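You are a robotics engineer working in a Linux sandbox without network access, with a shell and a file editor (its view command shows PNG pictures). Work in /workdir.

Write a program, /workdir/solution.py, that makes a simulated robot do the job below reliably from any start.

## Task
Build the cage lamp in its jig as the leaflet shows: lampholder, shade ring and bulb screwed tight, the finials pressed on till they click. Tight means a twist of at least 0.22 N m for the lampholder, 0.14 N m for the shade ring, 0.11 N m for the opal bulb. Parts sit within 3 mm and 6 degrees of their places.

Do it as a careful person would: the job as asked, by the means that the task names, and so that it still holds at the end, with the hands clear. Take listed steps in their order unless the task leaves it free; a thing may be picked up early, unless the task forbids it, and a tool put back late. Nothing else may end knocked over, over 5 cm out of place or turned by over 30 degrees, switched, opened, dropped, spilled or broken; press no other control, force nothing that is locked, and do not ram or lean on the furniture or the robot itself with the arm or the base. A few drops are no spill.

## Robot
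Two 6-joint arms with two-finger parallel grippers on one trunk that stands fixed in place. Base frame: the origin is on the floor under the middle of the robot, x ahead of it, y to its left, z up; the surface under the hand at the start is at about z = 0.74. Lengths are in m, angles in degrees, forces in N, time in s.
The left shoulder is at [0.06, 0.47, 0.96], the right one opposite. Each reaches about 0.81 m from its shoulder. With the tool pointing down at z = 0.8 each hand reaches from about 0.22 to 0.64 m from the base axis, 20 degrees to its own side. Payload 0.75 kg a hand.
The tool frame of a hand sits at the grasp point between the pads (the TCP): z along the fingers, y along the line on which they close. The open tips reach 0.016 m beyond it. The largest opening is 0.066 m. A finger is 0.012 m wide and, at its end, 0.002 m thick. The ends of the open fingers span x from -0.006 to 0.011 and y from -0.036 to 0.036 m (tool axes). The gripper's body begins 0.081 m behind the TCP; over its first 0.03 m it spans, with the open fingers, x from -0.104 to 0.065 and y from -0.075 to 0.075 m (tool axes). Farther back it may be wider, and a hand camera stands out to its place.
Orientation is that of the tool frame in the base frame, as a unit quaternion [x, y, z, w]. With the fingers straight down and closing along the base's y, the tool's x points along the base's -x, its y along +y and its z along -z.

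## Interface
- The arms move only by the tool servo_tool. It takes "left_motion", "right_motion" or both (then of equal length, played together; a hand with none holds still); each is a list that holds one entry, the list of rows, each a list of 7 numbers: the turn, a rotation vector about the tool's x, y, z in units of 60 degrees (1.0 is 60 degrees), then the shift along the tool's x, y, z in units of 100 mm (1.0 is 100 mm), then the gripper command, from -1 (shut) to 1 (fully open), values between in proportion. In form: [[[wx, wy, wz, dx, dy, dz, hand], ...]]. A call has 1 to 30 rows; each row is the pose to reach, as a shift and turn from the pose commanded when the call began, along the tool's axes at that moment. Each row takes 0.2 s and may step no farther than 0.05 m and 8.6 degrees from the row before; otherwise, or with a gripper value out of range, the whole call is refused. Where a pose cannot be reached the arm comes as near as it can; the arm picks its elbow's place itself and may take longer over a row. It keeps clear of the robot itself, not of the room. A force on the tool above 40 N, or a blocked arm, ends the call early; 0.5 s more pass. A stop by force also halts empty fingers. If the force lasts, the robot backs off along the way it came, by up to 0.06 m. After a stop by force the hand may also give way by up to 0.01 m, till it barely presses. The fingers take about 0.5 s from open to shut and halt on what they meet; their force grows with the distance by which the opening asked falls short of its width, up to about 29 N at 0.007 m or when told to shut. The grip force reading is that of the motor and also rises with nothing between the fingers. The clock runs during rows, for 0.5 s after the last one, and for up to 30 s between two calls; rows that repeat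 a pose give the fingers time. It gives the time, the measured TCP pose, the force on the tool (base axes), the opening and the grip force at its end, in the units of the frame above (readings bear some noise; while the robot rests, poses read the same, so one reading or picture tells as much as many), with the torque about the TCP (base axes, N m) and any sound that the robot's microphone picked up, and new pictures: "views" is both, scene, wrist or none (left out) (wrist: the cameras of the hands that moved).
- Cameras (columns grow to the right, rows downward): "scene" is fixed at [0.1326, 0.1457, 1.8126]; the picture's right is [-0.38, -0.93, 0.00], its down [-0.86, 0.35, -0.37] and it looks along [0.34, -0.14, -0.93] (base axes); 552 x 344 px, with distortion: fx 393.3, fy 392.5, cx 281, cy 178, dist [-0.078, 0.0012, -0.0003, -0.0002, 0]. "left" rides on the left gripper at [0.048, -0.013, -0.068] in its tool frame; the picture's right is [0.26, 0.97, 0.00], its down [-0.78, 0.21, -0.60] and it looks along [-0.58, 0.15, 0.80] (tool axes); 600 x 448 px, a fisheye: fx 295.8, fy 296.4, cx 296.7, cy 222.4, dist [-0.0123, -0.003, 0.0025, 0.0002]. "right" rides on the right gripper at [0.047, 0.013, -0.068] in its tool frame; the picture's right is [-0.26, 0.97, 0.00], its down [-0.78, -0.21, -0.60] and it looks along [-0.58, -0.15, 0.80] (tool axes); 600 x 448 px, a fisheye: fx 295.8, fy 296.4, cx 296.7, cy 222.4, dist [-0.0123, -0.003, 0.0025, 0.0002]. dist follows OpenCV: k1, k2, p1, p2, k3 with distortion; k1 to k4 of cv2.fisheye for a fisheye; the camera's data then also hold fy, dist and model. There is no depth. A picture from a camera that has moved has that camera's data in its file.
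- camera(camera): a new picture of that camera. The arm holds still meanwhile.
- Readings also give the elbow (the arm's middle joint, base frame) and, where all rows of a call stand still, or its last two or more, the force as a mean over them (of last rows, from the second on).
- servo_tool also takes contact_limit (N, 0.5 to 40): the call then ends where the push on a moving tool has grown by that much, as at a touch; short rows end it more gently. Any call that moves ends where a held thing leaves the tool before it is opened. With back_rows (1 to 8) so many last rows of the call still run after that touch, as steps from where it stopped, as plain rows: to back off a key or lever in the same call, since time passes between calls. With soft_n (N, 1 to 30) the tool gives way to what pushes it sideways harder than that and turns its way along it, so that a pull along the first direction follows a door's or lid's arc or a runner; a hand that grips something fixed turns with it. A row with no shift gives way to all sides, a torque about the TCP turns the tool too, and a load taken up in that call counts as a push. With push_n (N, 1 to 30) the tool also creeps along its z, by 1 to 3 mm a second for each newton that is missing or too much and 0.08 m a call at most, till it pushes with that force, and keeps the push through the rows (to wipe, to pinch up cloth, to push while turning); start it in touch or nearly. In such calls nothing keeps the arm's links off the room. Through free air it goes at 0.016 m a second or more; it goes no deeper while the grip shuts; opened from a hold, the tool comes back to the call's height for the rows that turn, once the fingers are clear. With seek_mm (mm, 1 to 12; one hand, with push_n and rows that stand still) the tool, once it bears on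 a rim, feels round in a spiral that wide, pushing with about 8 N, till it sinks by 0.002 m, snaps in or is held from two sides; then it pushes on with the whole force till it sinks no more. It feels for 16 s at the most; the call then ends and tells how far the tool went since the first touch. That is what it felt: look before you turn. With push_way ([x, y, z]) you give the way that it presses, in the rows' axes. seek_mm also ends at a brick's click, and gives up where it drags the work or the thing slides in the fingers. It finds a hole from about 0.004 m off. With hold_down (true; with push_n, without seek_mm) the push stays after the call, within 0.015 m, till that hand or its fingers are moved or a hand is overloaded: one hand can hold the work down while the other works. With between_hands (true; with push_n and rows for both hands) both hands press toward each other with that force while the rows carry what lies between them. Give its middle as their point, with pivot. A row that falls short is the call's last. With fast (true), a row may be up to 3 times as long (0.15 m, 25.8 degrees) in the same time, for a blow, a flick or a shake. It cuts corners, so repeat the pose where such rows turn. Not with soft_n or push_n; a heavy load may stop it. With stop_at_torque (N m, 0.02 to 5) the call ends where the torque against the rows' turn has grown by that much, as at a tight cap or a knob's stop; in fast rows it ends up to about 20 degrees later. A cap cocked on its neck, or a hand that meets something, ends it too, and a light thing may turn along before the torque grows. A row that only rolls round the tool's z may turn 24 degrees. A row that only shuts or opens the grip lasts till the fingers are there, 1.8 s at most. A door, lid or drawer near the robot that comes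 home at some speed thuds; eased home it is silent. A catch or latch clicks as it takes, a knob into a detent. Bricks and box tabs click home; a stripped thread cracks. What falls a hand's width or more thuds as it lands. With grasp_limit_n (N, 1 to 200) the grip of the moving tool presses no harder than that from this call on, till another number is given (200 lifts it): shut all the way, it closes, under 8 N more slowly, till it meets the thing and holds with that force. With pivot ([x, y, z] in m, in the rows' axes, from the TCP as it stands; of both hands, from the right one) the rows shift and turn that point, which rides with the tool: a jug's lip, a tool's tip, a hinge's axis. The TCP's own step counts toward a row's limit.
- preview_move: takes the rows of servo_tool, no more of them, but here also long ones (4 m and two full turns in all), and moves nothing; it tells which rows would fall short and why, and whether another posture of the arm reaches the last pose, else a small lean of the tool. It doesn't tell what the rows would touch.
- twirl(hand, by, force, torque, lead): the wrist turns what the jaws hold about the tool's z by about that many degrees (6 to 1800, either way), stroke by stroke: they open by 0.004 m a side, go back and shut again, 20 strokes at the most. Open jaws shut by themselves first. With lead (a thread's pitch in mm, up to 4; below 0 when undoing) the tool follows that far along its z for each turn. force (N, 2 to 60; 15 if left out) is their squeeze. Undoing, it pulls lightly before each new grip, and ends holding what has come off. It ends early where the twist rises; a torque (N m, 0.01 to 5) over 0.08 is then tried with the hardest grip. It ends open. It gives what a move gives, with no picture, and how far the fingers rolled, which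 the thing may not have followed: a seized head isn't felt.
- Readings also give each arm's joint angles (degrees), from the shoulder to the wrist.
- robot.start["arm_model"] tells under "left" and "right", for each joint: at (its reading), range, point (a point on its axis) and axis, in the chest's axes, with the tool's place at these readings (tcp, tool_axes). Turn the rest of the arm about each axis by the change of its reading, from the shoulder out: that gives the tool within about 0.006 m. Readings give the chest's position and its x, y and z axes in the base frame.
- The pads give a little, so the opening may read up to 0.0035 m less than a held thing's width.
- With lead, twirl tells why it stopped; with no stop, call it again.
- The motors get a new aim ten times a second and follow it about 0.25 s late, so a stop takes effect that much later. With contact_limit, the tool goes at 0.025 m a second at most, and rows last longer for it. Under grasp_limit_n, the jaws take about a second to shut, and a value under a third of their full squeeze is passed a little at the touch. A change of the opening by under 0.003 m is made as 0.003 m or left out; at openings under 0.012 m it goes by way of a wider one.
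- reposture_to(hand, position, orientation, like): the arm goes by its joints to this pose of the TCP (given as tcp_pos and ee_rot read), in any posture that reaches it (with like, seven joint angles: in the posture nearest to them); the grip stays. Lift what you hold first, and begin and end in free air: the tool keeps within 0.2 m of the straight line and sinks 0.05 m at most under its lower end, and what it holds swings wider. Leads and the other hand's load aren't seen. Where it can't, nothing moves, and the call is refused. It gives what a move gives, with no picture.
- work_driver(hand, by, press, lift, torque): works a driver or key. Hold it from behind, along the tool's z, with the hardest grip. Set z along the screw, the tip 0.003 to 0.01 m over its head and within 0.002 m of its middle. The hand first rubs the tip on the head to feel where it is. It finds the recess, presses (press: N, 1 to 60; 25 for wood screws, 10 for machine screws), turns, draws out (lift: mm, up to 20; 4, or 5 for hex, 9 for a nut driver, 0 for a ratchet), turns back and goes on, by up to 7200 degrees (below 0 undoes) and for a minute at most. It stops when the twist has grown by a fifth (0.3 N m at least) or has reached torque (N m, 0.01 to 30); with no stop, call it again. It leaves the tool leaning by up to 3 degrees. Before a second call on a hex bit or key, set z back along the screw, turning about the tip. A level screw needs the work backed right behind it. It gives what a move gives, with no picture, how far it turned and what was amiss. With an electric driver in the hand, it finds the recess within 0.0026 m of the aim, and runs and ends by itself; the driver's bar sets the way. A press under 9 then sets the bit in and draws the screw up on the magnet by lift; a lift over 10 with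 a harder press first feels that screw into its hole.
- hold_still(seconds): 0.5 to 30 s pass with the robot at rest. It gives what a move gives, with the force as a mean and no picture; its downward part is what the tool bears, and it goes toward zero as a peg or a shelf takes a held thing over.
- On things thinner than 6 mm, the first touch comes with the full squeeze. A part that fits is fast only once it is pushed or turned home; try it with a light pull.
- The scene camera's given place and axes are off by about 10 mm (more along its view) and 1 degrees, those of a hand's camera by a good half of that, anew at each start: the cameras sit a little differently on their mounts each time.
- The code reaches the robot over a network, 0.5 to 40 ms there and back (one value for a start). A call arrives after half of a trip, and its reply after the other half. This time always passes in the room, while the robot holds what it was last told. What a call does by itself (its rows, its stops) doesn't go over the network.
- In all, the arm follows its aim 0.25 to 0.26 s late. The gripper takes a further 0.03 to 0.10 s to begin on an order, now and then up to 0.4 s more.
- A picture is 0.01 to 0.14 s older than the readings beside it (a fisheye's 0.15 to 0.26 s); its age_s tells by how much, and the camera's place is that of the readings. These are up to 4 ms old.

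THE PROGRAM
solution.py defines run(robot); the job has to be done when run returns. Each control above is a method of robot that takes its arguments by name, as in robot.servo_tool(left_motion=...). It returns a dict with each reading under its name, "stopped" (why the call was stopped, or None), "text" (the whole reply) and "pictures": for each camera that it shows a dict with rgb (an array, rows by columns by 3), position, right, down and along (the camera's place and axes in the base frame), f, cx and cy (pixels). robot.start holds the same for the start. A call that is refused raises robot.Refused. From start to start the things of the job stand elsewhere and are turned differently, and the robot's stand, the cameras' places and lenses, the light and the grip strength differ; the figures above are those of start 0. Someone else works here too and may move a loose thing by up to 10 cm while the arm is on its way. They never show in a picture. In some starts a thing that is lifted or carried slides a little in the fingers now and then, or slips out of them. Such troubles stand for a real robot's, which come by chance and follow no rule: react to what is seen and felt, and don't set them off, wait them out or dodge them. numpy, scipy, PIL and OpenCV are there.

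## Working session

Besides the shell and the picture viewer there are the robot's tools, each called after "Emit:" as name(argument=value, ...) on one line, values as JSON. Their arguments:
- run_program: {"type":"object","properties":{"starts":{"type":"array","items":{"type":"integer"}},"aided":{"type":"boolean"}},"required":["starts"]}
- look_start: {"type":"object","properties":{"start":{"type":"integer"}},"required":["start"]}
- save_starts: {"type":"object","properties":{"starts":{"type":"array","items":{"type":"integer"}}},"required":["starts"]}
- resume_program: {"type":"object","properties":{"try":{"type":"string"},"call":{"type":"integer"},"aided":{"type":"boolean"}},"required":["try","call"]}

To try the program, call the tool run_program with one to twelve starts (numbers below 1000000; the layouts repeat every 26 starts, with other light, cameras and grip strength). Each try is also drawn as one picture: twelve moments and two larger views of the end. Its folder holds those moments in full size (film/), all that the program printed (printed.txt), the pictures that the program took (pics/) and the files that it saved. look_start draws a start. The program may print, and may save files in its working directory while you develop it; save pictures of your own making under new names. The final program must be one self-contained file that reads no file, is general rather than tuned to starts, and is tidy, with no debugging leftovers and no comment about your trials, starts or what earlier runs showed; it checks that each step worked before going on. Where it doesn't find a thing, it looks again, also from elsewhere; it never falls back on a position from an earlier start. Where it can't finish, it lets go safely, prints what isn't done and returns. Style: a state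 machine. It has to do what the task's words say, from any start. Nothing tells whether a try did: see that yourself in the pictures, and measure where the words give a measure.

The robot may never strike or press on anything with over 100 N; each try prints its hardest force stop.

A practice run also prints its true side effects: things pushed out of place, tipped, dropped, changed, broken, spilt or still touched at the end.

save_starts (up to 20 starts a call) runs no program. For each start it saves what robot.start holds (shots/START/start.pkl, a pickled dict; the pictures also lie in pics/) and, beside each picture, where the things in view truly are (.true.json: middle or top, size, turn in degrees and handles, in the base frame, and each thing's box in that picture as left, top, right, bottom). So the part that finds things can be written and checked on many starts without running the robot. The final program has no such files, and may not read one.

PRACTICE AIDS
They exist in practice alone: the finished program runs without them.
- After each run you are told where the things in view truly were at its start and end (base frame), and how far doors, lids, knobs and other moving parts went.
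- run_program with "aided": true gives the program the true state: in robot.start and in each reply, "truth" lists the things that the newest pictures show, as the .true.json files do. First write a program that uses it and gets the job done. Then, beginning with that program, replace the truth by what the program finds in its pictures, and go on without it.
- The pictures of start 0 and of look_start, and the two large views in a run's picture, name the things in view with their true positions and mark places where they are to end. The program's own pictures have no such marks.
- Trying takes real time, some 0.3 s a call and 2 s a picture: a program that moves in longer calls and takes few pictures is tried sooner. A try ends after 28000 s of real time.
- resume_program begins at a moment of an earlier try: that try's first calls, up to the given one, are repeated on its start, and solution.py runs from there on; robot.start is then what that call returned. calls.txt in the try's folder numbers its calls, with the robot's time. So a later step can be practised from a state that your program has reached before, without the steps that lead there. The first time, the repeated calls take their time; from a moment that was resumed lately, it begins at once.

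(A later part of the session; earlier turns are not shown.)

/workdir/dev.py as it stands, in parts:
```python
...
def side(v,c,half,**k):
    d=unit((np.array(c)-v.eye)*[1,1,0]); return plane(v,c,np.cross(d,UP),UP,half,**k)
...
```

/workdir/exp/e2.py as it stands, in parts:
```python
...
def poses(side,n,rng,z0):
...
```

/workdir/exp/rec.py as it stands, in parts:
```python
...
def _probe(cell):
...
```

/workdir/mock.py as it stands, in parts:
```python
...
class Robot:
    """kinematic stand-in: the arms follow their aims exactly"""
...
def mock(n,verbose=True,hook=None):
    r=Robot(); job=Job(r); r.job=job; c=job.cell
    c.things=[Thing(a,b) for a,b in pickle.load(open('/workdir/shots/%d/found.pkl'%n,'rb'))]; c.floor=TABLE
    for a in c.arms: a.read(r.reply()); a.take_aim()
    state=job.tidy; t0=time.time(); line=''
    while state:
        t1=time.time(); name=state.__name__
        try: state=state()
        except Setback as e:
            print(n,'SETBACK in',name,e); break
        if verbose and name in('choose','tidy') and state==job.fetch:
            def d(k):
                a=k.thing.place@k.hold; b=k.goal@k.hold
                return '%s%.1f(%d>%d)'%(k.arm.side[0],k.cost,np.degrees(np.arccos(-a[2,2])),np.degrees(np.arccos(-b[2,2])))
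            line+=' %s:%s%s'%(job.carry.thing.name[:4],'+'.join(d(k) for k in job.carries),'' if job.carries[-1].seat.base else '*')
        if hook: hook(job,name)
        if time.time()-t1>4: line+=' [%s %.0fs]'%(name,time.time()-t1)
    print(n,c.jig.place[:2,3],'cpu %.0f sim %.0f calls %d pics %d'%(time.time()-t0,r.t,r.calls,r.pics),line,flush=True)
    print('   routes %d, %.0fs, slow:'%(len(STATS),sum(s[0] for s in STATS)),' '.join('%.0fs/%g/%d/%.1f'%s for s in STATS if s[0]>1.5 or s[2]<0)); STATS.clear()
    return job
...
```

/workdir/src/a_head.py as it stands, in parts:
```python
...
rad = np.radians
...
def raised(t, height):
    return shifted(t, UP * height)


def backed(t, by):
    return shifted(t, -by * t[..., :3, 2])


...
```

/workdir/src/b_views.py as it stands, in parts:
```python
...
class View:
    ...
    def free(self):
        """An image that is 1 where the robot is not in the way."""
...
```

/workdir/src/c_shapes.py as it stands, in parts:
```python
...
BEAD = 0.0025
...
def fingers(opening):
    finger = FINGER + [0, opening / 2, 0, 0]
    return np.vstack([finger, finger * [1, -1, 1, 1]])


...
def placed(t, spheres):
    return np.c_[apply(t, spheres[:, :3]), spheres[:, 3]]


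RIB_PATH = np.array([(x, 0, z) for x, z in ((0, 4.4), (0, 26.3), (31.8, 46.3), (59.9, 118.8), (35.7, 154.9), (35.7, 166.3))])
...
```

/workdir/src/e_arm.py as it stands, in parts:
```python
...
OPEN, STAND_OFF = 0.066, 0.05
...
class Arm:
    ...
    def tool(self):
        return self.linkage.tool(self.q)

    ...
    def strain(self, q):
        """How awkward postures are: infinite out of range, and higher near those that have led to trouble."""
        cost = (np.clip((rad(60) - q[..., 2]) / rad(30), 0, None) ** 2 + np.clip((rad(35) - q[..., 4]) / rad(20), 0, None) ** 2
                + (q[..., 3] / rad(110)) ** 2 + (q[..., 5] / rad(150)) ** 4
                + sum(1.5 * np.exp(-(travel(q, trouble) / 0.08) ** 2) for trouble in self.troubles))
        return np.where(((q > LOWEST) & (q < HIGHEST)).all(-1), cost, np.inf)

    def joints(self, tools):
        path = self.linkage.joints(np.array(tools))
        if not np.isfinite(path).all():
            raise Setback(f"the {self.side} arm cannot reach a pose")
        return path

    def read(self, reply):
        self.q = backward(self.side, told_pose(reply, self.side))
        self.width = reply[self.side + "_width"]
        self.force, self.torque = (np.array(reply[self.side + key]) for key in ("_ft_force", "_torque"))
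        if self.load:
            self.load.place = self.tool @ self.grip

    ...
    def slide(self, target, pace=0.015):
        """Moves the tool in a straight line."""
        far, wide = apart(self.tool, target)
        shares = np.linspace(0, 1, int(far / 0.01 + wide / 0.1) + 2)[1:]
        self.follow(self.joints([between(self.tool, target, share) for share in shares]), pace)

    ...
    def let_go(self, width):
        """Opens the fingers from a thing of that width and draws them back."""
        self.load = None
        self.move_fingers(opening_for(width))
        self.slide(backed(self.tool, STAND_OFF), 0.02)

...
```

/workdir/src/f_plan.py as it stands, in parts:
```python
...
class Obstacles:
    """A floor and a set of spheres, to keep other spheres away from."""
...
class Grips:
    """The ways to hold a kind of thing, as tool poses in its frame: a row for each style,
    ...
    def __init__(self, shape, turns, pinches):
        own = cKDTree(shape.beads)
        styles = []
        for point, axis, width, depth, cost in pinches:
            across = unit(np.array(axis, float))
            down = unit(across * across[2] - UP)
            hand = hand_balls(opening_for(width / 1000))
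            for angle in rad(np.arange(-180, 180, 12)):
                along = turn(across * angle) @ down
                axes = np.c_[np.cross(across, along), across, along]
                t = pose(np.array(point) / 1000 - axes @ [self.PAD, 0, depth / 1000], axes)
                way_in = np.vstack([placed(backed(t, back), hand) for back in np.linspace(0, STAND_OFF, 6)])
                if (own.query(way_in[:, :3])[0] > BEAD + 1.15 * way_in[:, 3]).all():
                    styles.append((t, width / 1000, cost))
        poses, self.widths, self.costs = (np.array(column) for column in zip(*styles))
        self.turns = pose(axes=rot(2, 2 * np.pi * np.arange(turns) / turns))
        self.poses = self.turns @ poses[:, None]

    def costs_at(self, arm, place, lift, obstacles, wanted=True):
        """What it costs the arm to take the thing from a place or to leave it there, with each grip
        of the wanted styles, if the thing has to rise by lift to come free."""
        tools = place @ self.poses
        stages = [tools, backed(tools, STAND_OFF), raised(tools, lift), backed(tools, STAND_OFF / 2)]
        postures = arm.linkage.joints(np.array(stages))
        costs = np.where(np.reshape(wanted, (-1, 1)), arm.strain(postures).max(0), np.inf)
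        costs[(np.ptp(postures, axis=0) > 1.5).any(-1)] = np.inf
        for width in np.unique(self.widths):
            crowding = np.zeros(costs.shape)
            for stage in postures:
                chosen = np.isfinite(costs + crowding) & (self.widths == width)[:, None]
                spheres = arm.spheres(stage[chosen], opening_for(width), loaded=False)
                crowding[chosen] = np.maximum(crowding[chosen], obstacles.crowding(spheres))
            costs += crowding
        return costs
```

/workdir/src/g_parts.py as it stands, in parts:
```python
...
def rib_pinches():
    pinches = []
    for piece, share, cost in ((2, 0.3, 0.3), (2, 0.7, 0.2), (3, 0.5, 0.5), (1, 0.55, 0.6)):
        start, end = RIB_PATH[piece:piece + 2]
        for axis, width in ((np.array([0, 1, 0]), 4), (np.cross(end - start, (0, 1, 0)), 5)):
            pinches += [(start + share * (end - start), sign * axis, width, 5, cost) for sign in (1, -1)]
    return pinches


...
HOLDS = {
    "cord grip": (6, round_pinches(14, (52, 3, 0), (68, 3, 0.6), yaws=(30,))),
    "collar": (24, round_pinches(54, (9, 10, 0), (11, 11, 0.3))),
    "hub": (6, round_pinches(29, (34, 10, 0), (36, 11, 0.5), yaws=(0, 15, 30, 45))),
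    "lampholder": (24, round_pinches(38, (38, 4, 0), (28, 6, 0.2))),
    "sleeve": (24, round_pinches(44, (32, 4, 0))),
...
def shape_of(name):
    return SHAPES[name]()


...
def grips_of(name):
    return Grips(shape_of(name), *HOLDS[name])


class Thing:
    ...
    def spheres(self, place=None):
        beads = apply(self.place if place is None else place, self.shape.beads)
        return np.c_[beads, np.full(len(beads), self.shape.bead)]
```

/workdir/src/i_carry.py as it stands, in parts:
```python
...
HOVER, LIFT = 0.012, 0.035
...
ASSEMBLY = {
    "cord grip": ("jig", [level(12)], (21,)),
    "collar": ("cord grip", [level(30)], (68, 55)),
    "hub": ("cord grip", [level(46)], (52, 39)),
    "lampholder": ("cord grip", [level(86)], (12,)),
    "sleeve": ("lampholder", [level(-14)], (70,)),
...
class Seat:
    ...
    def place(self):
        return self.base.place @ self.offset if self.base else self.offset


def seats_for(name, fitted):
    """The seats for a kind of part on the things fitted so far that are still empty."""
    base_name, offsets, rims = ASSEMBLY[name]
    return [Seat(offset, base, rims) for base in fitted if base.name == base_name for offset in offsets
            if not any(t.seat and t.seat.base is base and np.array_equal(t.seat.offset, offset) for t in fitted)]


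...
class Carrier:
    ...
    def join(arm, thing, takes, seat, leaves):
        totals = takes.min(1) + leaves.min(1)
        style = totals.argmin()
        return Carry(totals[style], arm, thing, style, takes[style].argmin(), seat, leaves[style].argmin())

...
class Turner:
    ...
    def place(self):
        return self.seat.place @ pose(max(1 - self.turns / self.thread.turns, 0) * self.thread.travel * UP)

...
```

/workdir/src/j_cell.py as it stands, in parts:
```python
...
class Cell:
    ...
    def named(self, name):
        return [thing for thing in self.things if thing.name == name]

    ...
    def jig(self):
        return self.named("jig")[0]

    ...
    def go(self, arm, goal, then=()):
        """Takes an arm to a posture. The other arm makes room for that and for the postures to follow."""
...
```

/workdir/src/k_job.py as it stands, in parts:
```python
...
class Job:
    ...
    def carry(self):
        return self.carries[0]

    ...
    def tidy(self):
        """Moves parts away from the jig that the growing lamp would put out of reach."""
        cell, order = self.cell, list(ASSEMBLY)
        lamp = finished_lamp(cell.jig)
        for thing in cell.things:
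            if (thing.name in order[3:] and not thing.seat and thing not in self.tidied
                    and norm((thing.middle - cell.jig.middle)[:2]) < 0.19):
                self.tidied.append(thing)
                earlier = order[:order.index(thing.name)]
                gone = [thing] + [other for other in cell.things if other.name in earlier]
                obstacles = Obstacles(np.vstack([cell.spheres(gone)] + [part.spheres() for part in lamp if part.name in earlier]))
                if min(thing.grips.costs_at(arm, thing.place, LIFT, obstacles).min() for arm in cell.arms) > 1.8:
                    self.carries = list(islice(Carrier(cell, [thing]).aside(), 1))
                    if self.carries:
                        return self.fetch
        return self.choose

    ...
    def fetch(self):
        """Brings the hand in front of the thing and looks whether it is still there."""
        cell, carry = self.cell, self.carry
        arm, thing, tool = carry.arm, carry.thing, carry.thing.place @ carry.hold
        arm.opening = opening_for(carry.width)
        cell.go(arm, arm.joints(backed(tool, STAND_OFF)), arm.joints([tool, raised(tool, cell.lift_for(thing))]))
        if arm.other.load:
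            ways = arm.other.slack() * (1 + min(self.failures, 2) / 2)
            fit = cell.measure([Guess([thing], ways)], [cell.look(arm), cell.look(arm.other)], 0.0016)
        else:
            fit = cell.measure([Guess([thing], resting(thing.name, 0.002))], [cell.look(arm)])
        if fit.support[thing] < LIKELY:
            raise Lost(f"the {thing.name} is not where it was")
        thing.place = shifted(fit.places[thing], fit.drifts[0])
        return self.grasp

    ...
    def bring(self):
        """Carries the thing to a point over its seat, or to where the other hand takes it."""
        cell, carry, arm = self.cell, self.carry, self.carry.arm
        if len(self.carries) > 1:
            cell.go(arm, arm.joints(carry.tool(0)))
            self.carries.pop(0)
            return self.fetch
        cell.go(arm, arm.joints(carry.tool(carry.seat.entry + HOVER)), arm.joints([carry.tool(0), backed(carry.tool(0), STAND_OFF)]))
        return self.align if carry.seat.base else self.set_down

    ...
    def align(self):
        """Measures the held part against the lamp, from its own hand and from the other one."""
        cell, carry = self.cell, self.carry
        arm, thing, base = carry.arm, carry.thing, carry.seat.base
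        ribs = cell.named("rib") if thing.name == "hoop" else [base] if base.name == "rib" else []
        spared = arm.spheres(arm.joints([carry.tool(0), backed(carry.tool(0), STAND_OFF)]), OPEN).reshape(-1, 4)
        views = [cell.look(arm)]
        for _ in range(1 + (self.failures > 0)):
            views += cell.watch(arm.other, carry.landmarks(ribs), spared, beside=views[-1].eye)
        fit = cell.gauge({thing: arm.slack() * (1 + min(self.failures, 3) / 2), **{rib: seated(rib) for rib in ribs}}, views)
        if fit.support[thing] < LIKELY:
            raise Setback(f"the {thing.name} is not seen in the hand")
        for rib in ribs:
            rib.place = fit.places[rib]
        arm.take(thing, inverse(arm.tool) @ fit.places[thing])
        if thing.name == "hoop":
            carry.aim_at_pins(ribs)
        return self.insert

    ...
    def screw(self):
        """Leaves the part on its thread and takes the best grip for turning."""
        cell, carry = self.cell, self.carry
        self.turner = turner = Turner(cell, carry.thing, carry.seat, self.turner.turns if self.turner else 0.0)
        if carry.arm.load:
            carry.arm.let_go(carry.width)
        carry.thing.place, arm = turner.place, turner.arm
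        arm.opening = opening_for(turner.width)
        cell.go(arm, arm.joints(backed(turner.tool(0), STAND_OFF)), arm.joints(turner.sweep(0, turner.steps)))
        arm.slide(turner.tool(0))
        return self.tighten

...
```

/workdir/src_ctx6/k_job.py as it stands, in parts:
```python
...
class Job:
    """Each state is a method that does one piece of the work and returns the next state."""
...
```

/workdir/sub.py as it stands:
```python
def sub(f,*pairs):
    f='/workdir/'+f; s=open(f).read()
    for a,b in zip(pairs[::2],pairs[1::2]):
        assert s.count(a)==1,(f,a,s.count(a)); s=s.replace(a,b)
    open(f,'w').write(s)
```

```bash
cd /workdir; export OMP_NUM_THREADS=1; cat > t.py <<'P'
from mock import *
import dev
def pinches(levels):
    out=[]
    for i,(piece,share) in enumerate(levels):
        start,end=RIB_PATH[piece:piece+2]
        for j,(axis,width) in enumerate(((np.array([0,1,0]),4),(np.cross(end-start,(0,1,0)),5))):
            out+=[(start+share*(end-start),sign*axis,width,5,i+j/2) for sign in (1,-1)]
    return out
levels=[(0,.5),(1,.55),(2,.3),(2,.7),(2,.95),(3,.25),(3,.5),(3,.8),(4,.6)]
G=Grips(shape_of('rib'),1,pinches(levels))
print(levels)
for n in (7,19,4,8,0,2,10):
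    r=Robot(); job=Job(r); r.job=job; c=job.cell
    c.things=[Thing(a,b) for a,b in pickle.load(open('/workdir/shots/%d/found.pkl'%n,'rb'))]
    for name in list(ASSEMBLY)[:7]:
        t=c.named(name)[0]; t.seat=seats_for(name,c.fitted)[0]; t.place=t.seat.place
    print(n,c.jig.middle)
    for k,t in enumerate(c.named('rib')):
        seat=seats_for('rib',c.fitted)[0]; line=''
        for a in c.arms:
            L=G.costs_at(a,seat.place,seat.entry+HOVER,Obstacles(c.spheres()))[:,0]+0.8*(1+(seat.place@G.poses)[:,0,2,2])
            line+=' | '+a.side[0]+' '+' '.join('%s/%s'%tuple(('%.1f'%L[G.costs==i+j].min(initial=np.inf)).replace('inf',' - ') for j in (0,.5)) for i in range(len(levels)))
        print('  ',k,line); t.seat=seat; t.place=seat.place
P
python t.py 2>&1 | cut -c1-600
```

```text
[(0, 0.5), (1, 0.55), (2, 0.3), (2, 0.7), (2, 0.95), (3, 0.25), (3, 0.5), (3, 0.8), (4, 0.6)]
7 [ 0.52 -0.15  0.76]
   0  | l  - / -   - / -   - / -   - / -   - / -   - / -   - / -   - / -   - /3.2 | r  - / -   - / -   - / -   - / -   - / -   - /1.2  - / -  0.7/ -  0.2/ - 
   1  | l  - / -   - / -   - / -   - / -   - / -   - / -   - / -   - / -   - / -  | r  - / -   - /1.0  - /0.6  - /0.6  - / -   - /1.8 2.0/1.8 0.8/1.8 0.8/0.2
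   2  | l  - / -   - /1.6 1.3/1.0 1.2/0.9 1.2/ -  1.3/2.1 1.4/2.1 1.5/2.3 1.7/ -  | r  - / -   - /1.1  - /0.6  - /0.7  - / -   - /1.3 2.0/1.2 1.0/1.5 0.7/0.3
   3  | l  - / -   - / -   - / -   - / -   - / -   - / -   - / -   - / -   - / -  | r 3.6/ -  1.2/2.8 0.8/2.0 0.2/2.0 0.1/ -  0.1/0.8 0.1/0.8 0.1/1.6 0.2/0.0
   4  | l  - / -  1.0/ -  0.6/ -  0.5/ -  0.5/ -  0.6/ -  0.8/ -  0.7/ -  0.7/ -  | r 3.3/ -  1.1/2.3 0.7/2.6 0.2/2.6 0.2/ -  0.2/1.4 0.2/1.4 0.3/1.8 0.4/0.0
   5  | l  - / -   - / -   - / -   - / -   - / -   - / -   - / -   - / -   - / -  | r  - / -   - / -  3.1/ -  0.1/ -  0.0/ -  0.0/ -  0.0/ -  0.0/ -  0.0/0.1
19 [ 0.52 -0.    0.76]
   0  | l  - / -   - / -   - / -   - / -   - / -   - /1.4  - /1.3  - / -   - /0.6 | r  - / -   - / -   - / -   - / -   - / -   - / -   - / -  3.2/ -  1.8/ - 
   1  | l  - / -   - / -   - / -   - / -   - / -   - / -   - / -  3.4/ -  2.0/ -  | r  - / -   - /1.3  - /0.6  - /0.8  - / -   - /1.5  - /1.3  - /2.3  - /0.5
   2  | l 3.6/ -  1.2/2.2 0.6/1.0 0.3/0.9 0.3/ -  0.3/0.8 0.4/0.8 0.5/1.3 0.5/0.3 | r  - / -   - / -   - / -   - / -   - / -   - /1.2  - /1.1  - /1.5  - / - 
   3  | l  - / -   - / -   - / -   - / -   - / -   - /1.3  - /1.2  - /1.6  - / -  | r 3.7/ -  1.1/2.2 0.6/1.0 0.3/0.9 0.3/ -  0.3/0.8 0.3/0.8 0.4/1.3 0.5/0.3
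   4  | l 5.5/ -  2.5/1.0 1.2/ -  0.1/ -  0.1/ -  0.1/ -  0.1/ -  0.1/ -  0.1/ -  | r  - / -   - /1.5  - /1.5  - /1.1  - / -   - /1.5  - /1.6  - /2.1  - /0.3
   5  | l  - / -   - / -   - / -   - / -   - / -   - / -   - / -   - / -   - /1.4 | r 5.4/ -  2.4/ -  1.1/ -  0.1/ -  0.1/ -  0.1/ -  0.1/ -  0.1/ -  0.1/ - 
4 [ 0.52 -0.1   0.76]
   0  | l  - / -   - / -   - / -   - / -   - / -   - / -   - / -   - / -   - /1.8 | r  - / -   - / -   - / -   - / -   - / -   - / -  2.8/ -  1.2/ -  0.7/ - 
   1  | l  - / -   - / -   - / -   - / -   - / -   - / -   - / -   - / -   - / -  | r  - / -   - /1.0  - /0.6  - /0.6  - / -   - /1.9 2.6/1.9 1.5/1.9 1.4/0.2
   2  | l  - / -  1.1/1.8 0.8/0.6 0.7/0.6 0.7/ -  0.8/1.5 0.8/1.5 0.9/1.5 1.0/1.3 | r  - / -   - /1.4  - /0.9  - /1.0  - / -   - /0.9  - /0.9 2.6/1.4 1.6/0.6
   3  | l  - / -   - / -   - / -   - / -   - / -   - / -   - / -   - / -   - / -  | r 3.7/ -  1.2/2.6 0.7/1.6 0.2/1.6 0.1/ -  0.1/0.8 0.1/0.7 0.2/1.5 0.2/0.1
   4  | l 4.7/ -  1.4/ -  0.5/ -  0.2/ -  0.2/ -  0.3/ -  0.4/ -  0.4/ -  0.4/ -  | r  - / -  1.0/2.0 0.7/2.8 0.5/2.8 0.6/ -  0.7/1.4 0.8/1.5 0.8/1.9 0.9/0.1
   5  | l  - / -   - / -   - / -   - / -   - / -   - / -   - / -   - / -   - / -  | r  - / -  3.2/ -  2.5/ -  0.1/ -  0.0/ -  0.0/ -  0.0/ -  0.0/ -  0.0/0.3
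8 [0.42 0.04 0.76]
   0  | l  - / -   - / -   - / -   - / -   - / -  1.4/ -  1.0/ -  1.0/ -  1.0/0.1 | r  - / -   - / -   - / -   - / -   - / -   - / -  3.1/ -  1.9/ -  1.3/ - 
   1  | l  - / -   - / -   - / -   - / -   - / -   - / -  2.4/ -  0.8/ -  0.2/ -  | r  - / -   - /1.1  - /0.6  - /0.6  - / -   - /1.3  - /1.1  - /2.8  - /0.3
   2  | l 4.2/ -  1.6/2.2 0.8/1.1 0.2/1.0 0.0/ -  0.0/0.8 0.0/0.7 0.0/1.3 0.0/0.0 | r  - / -   - / -   - / -   - / -   - / -   - /1.2  - /1.0 3.8/1.9  - / - 
   3  | l  - / -   - /1.4  - /1.0  - /1.2  - / -   - /0.7  - /0.7 0.9/1.3 0.4/0.7 | r 4.2/ -  1.4/1.9 0.7/0.7 0.1/0.7 0.1/ -  0.1/0.8 0.1/0.8 0.1/1.2 0.2/0.3
   4  | l  - / -  2.6/0.9 1.4/0.5 0.1/0.5 0.0/ -  0.0/ -  0.0/ -  0.0/ -  0.0/0.1 | r  - / -   - /1.3  - /0.9  - /0.7  - / -   - /2.2  - /2.3  - /3.0  - /0.2
   5  | l  - / -  1.2/ -  1.0/ -  0.9/ -  1.2/ -   - / -   - / -  2.1/ -  2.2/0.2 | r 4.8/ -  1.8/ -  0.8/ -  0.1/ -  0.0/ -  0.0/ -  0.1/ -  0.1/ -  0.1/0.7
0 [ 0.47 -0.04  0.76]
   0  | l  - / -   - / -   - / -   - / -   - / -   - /1.2  - /1.0  - / -   - /0.3 | r  - / -   - / -   - / -   - / -   - / -  2.7/1.5 2.1/ -  1.5/ -  1.0/ - 
   1  | l  - / -   - / -   - / -   - / -   - / -   - / -   - / -  3.3/ -  1.9/ -  | r  - / -   - /1.0  - /0.6  - /0.6  - / -   - /2.3  - /2.3 3.2/2.3 2.0/0.2
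   2  | l 3.9/ -  1.3/2.0 0.6/0.7 0.2/0.7 0.2/ -  0.3/0.9 0.3/0.9 0.3/1.2 0.3/0.4 | r  - / -   - /1.9  - /1.3  - /1.4  - / -   - /0.7  - /0.7 2.7/1.3 1.5/0.9
   3  | l  - / -   - / -   - / -   - / -   - / -   - / -   - / -   - / -   - / -  | r 3.9/ -  1.3/2.3 0.8/1.3 0.2/1.2 0.0/ -  0.0/0.8 0.1/0.7 0.1/1.4 0.1/0.1
   4  | l 5.0/ -  1.8/ -  0.8/ -  0.1/ -  0.1/ -  0.1/ -  0.1/ -  0.1/ -  0.2/2.3 | r  - / -  1.4/1.7 1.4/2.1  - /1.6  - / -   - /1.6  - /1.6  - /2.1  - /0.1
   5  | l  - / -   - / -   - / -   - / -   - / -   - / -   - / -   - / -   - /1.5 | r  - / -  2.8/ -  1.6/ -  0.1/ -  0.0/ -  0.0/ -  0.0/ -  0.0/ -  0.0/0.3
2 [ 0.42 -0.1   0.76]
   0  | l  - / -   - / -   - / -   - / -   - / -   - /0.8  - /0.7  - / -   - /0.4 | r  - / -   - / -   - / -   - / -  1.7/ -  0.8/0.7 0.2/0.7 0.1/1.1 0.1/1.5
   1  | l  - / -   - / -   - / -   - / -   - / -   - / -   - / -   - / -   - / -  | r  - / -   - /1.1  - /0.8  - /0.7 0.3/ -  0.3/2.3 0.3/2.3 0.2/2.3 0.3/0.1
   2  | l 4.2/ -  1.4/1.7 0.6/0.7 0.2/0.6 0.2/ -  0.3/1.1 0.2/1.2 0.2/1.1 0.3/0.6 | r  - / -   - /1.1  - /0.6  - /0.6 1.0/ -  0.9/0.9 0.3/0.8 0.1/1.3 0.2/0.3
   3  | l  - / -   - / -   - / -   - / -   - / -   - / -   - / -   - / -   - / -  | r 4.2/ -  1.6/2.3 0.9/1.4 0.2/1.3 0.1/ -  0.0/0.8 0.0/0.8 0.0/1.4 0.0/0.0
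   4  | l 4.5/ -  1.4/ -  0.6/ -  0.1/ -  0.1/ -  0.2/ -  0.2/ -  0.2/ -  0.2/ -  | r 3.2/ -  1.1/1.8 0.7/2.3 0.3/1.9 0.2/ -  0.1/1.7 0.1/1.7 0.2/2.2 0.2/0.0
   5  | l  - / -   - / -   - / -   - / -   - / -   - / -   - / -   - / -   - / -  | r  - / -  2.9/ -  1.8/ -  0.1/ -  0.0/ -  0.0/ -  0.0/ -  0.0/ -  0.0/0.0
10 [ 0.37 -0.1   0.76]
   0  | l  - / -   - / -   - / -   - / -   - / -   - /0.9  - /0.8  - /4.6  - /0.3 | r  - / -   - /1.7  - /1.2  - /1.4 0.3/ -  0.3/0.7 0.1/0.7 0.1/1.1 0.1/0.6
   1  | l  - / -   - / -   - / -   - / -   - / -   - / -   - / -  3.1/ -  1.7/ -  | r  - / -   - /1.2  - /0.9 0.9/0.8 0.1/ -  0.1/2.5 0.1/2.5 0.1/2.5 0.1/0.0
   2  | l 4.5/ -  1.6/1.7 0.7/0.7 0.1/0.7 0.1/ -  0.1/0.9 0.1/1.0 0.1/1.1 0.2/0.5 | r  - / -   - /1.0  - /0.6  - /0.6 0.2/ -  0.2/0.8 0.1/0.8 0.1/1.3 0.1/0.2
   3  | l  - / -   - / -   - / -   - / -   - / -   - / -   - / -   - / -   - / -  | r 4.5/ -  1.8/2.2 1.0/1.2 0.2/1.1 0.0/ -  0.0/0.8 0.0/0.8 0.0/1.3 0.0/0.0
   4  | l 4.3/ -  1.4/ -  0.7/ -  0.1/ -  0.1/ -  0.1/ -  0.1/ -  0.2/ -  0.2/1.3 | r 3.2/ -  1.2/1.7 0.7/1.8 0.4/1.5 0.2/ -  0.1/1.9 0.1/1.9 0.1/2.5 0.1/0.0
   5  | l  - / -   - / -   - / -   - / -   - / -   - / -   - / -   - / -   - /1.7 | r  - / -  2.7/ -  1.5/ -  0.1/ -  0.0/ -  0.0/ -  0.0/ -  0.0/ -  0.0/0.0
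```

```bash
cd /workdir; export OMP_NUM_THREADS=1; python - <<'P'
from sub import sub
sub('src/g_parts.py','''    for piece, share, cost in ((2, 0.3, 0.3), (2, 0.7, 0.2), (3, 0.5, 0.5), (1, 0.55, 0.6)):''',
'''    for piece, share, cost in ((1, 0.55, 0.3), (2, 0.3, 0.2), (2, 0.7, 0.3), (3, 0.3, 0.5), (3, 0.75, 0.8), (4, 0.6, 1.1)):''')
sub('src/e_arm.py','''    def read(self, reply):''','''    def before(self, tools, share=1.0):
        """Poses in front of grips: drawn back along the fingers, or partly upward where that would straighten the wrist."""
        straight = (self.linkage.joints(backed(tools, STAND_OFF))[..., 4] < rad(16)) & (np.abs(tools[..., 2, 1]) < 0.2)
        return np.where(straight[..., None, None], raised(backed(tools, 0.015 * share), 0.04 * share), backed(tools, STAND_OFF * share))

    def read(self, reply):''',
'self.slide(backed(self.tool, STAND_OFF), 0.02)','self.slide(self.before(self.tool), 0.02)')
sub('src/f_plan.py','[tools, backed(tools, STAND_OFF), raised(tools, lift), backed(tools, STAND_OFF / 2)]','[tools, arm.before(tools), raised(tools, lift), arm.before(tools, 0.5)]',
'''                if (own.query(way_in[:, :3])[0] > BEAD + 1.15 * way_in[:, 3]).all():
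''','''                shut = placed(t, fingers(width / 1000))
                if ((own.query(way_in[:, :3])[0] > BEAD + 1.15 * way_in[:, 3]).all()
                        and (own.query(shut[:, :3])[0] > 0.0005 + shut[:, 3]).all()):
''',
'''    def costs_at(self, arm, place, lift, obstacles, wanted=True):
        """What it costs the arm to take the thing from a place or to leave it there, with each grip
        of the wanted styles, if the thing has to rise by lift to come free."""''','''    def costs_at(self, arm, place, lift, obstacles):
        """What it costs the arm to take the thing from a place or to leave it there, with each grip,
        if the thing has to rise by lift to come free."""''',
'np.where(np.reshape(wanted, (-1, 1)), arm.strain(postures).max(0), np.inf)','arm.strain(postures).max(0)')
sub('src/k_job.py','cell.go(arm, arm.joints(backed(tool, STAND_OFF)),','cell.go(arm, arm.joints(arm.before(tool)),',
'arm.joints([carry.tool(0), backed(carry.tool(0), STAND_OFF)]))\n        return self.align','arm.joints([carry.tool(0), arm.before(carry.tool(0))]))\n        return self.align',
'arm.joints([carry.tool(0), backed(carry.tool(0), STAND_OFF)]), OPEN)','arm.joints([carry.tool(0), arm.before(carry.tool(0))]), OPEN)',
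'arm.joints(backed(turner.tool(0), STAND_OFF))','arm.joints(arm.before(turner.tool(0)))',
'thing.name in order[3:]','thing.name in order[1:]')
P
cat > t.py <<'P'
from mock import *
for name in HOLDS:
    t=time.time(); G=grips_of(name); lean=np.degrees(np.arctan2(G.poses[:,0,2,0],-G.poses[:,0,2,2]))
    print(name,len(lean),{float(c):(int(lean[G.costs==c].min()),int(lean[G.costs==c].max()),int((G.costs==c).sum())) for c in np.unique(G.costs)},'%.1f'%(time.time()-t))
P
python t.py; rm -f probe.pkl; ./mkdev.sh '{"stop":["choose"],"probe":1}'; python - <<'P'
import re
s=open('/workdir/exp/rec.py').read()
print(s.count("_probe(s.cell)"))
P
```

```text
cord grip 47 {0.0: (-132, 119, 22), 0.6: (-180, 168, 25)} 0.1
collar 60 {0.0: (-180, 168, 30), 0.3: (-180, 168, 30)} 0.1
hub 60 {0.0: (-12, 12, 12), 0.5: (-72, 59, 48)} 0.3
lampholder 60 {0.0: (-180, 168, 30), 0.2: (-180, 168, 30)} 0.1
sleeve 30 {0.0: (-180, 168, 30)} 0.0
shade ring 60 {0.0: (-180, 168, 30), 0.5: (-180, 168, 30)} 0.0
bulb 46 {0.0: (-119, 156, 24), 1.0: (-180, 168, 22)} 0.1
rib 338 {0.2: (-144, 168, 60), 0.3: (-168, 156, 118), 0.5: (-144, 144, 73), 0.8: (-143, 132, 73), 1.1: (-48, 48, 14)} 0.4
hoop 92 {0.0: (-180, 168, 32), 0.25: (-180, 180, 60)} 0.1
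finial 60 {0.0: (-180, 168, 30), 0.5: (-180, 168, 30)} 0.0
1
```

```bash
cd /workdir && ls && cat cfg.json && wc -l src/*.py
```

```text
__pycache__
ba.py
ba2.py
cal0.pkl
cfg.json
crop.py
dev.py
exp
free.pkl
geo.py
ins.py
kfit.py
m.pkl
mk.sh
mkdev.sh
mock.py
mont.py
pics
rep.py
runs
shapes_try.py
shots
showfit.py
solution.py
src
src_ctx6
start0
sub.py
t.py
tab.py
tt.py
tune.py
v
x.pkl
x0.pkl
{"stop":["choose"],"probe":1}
   160 src/a_head.py
   227 src/b_views.py
   166 src/c_shapes.py
   182 src/d_vision.py
   211 src/e_arm.py
   161 src/f_plan.py
    89 src/g_parts.py
    97 src/h_find.py
   290 src/i_carry.py
   204 src/j_cell.py
   265 src/k_job.py
  2052 total
```

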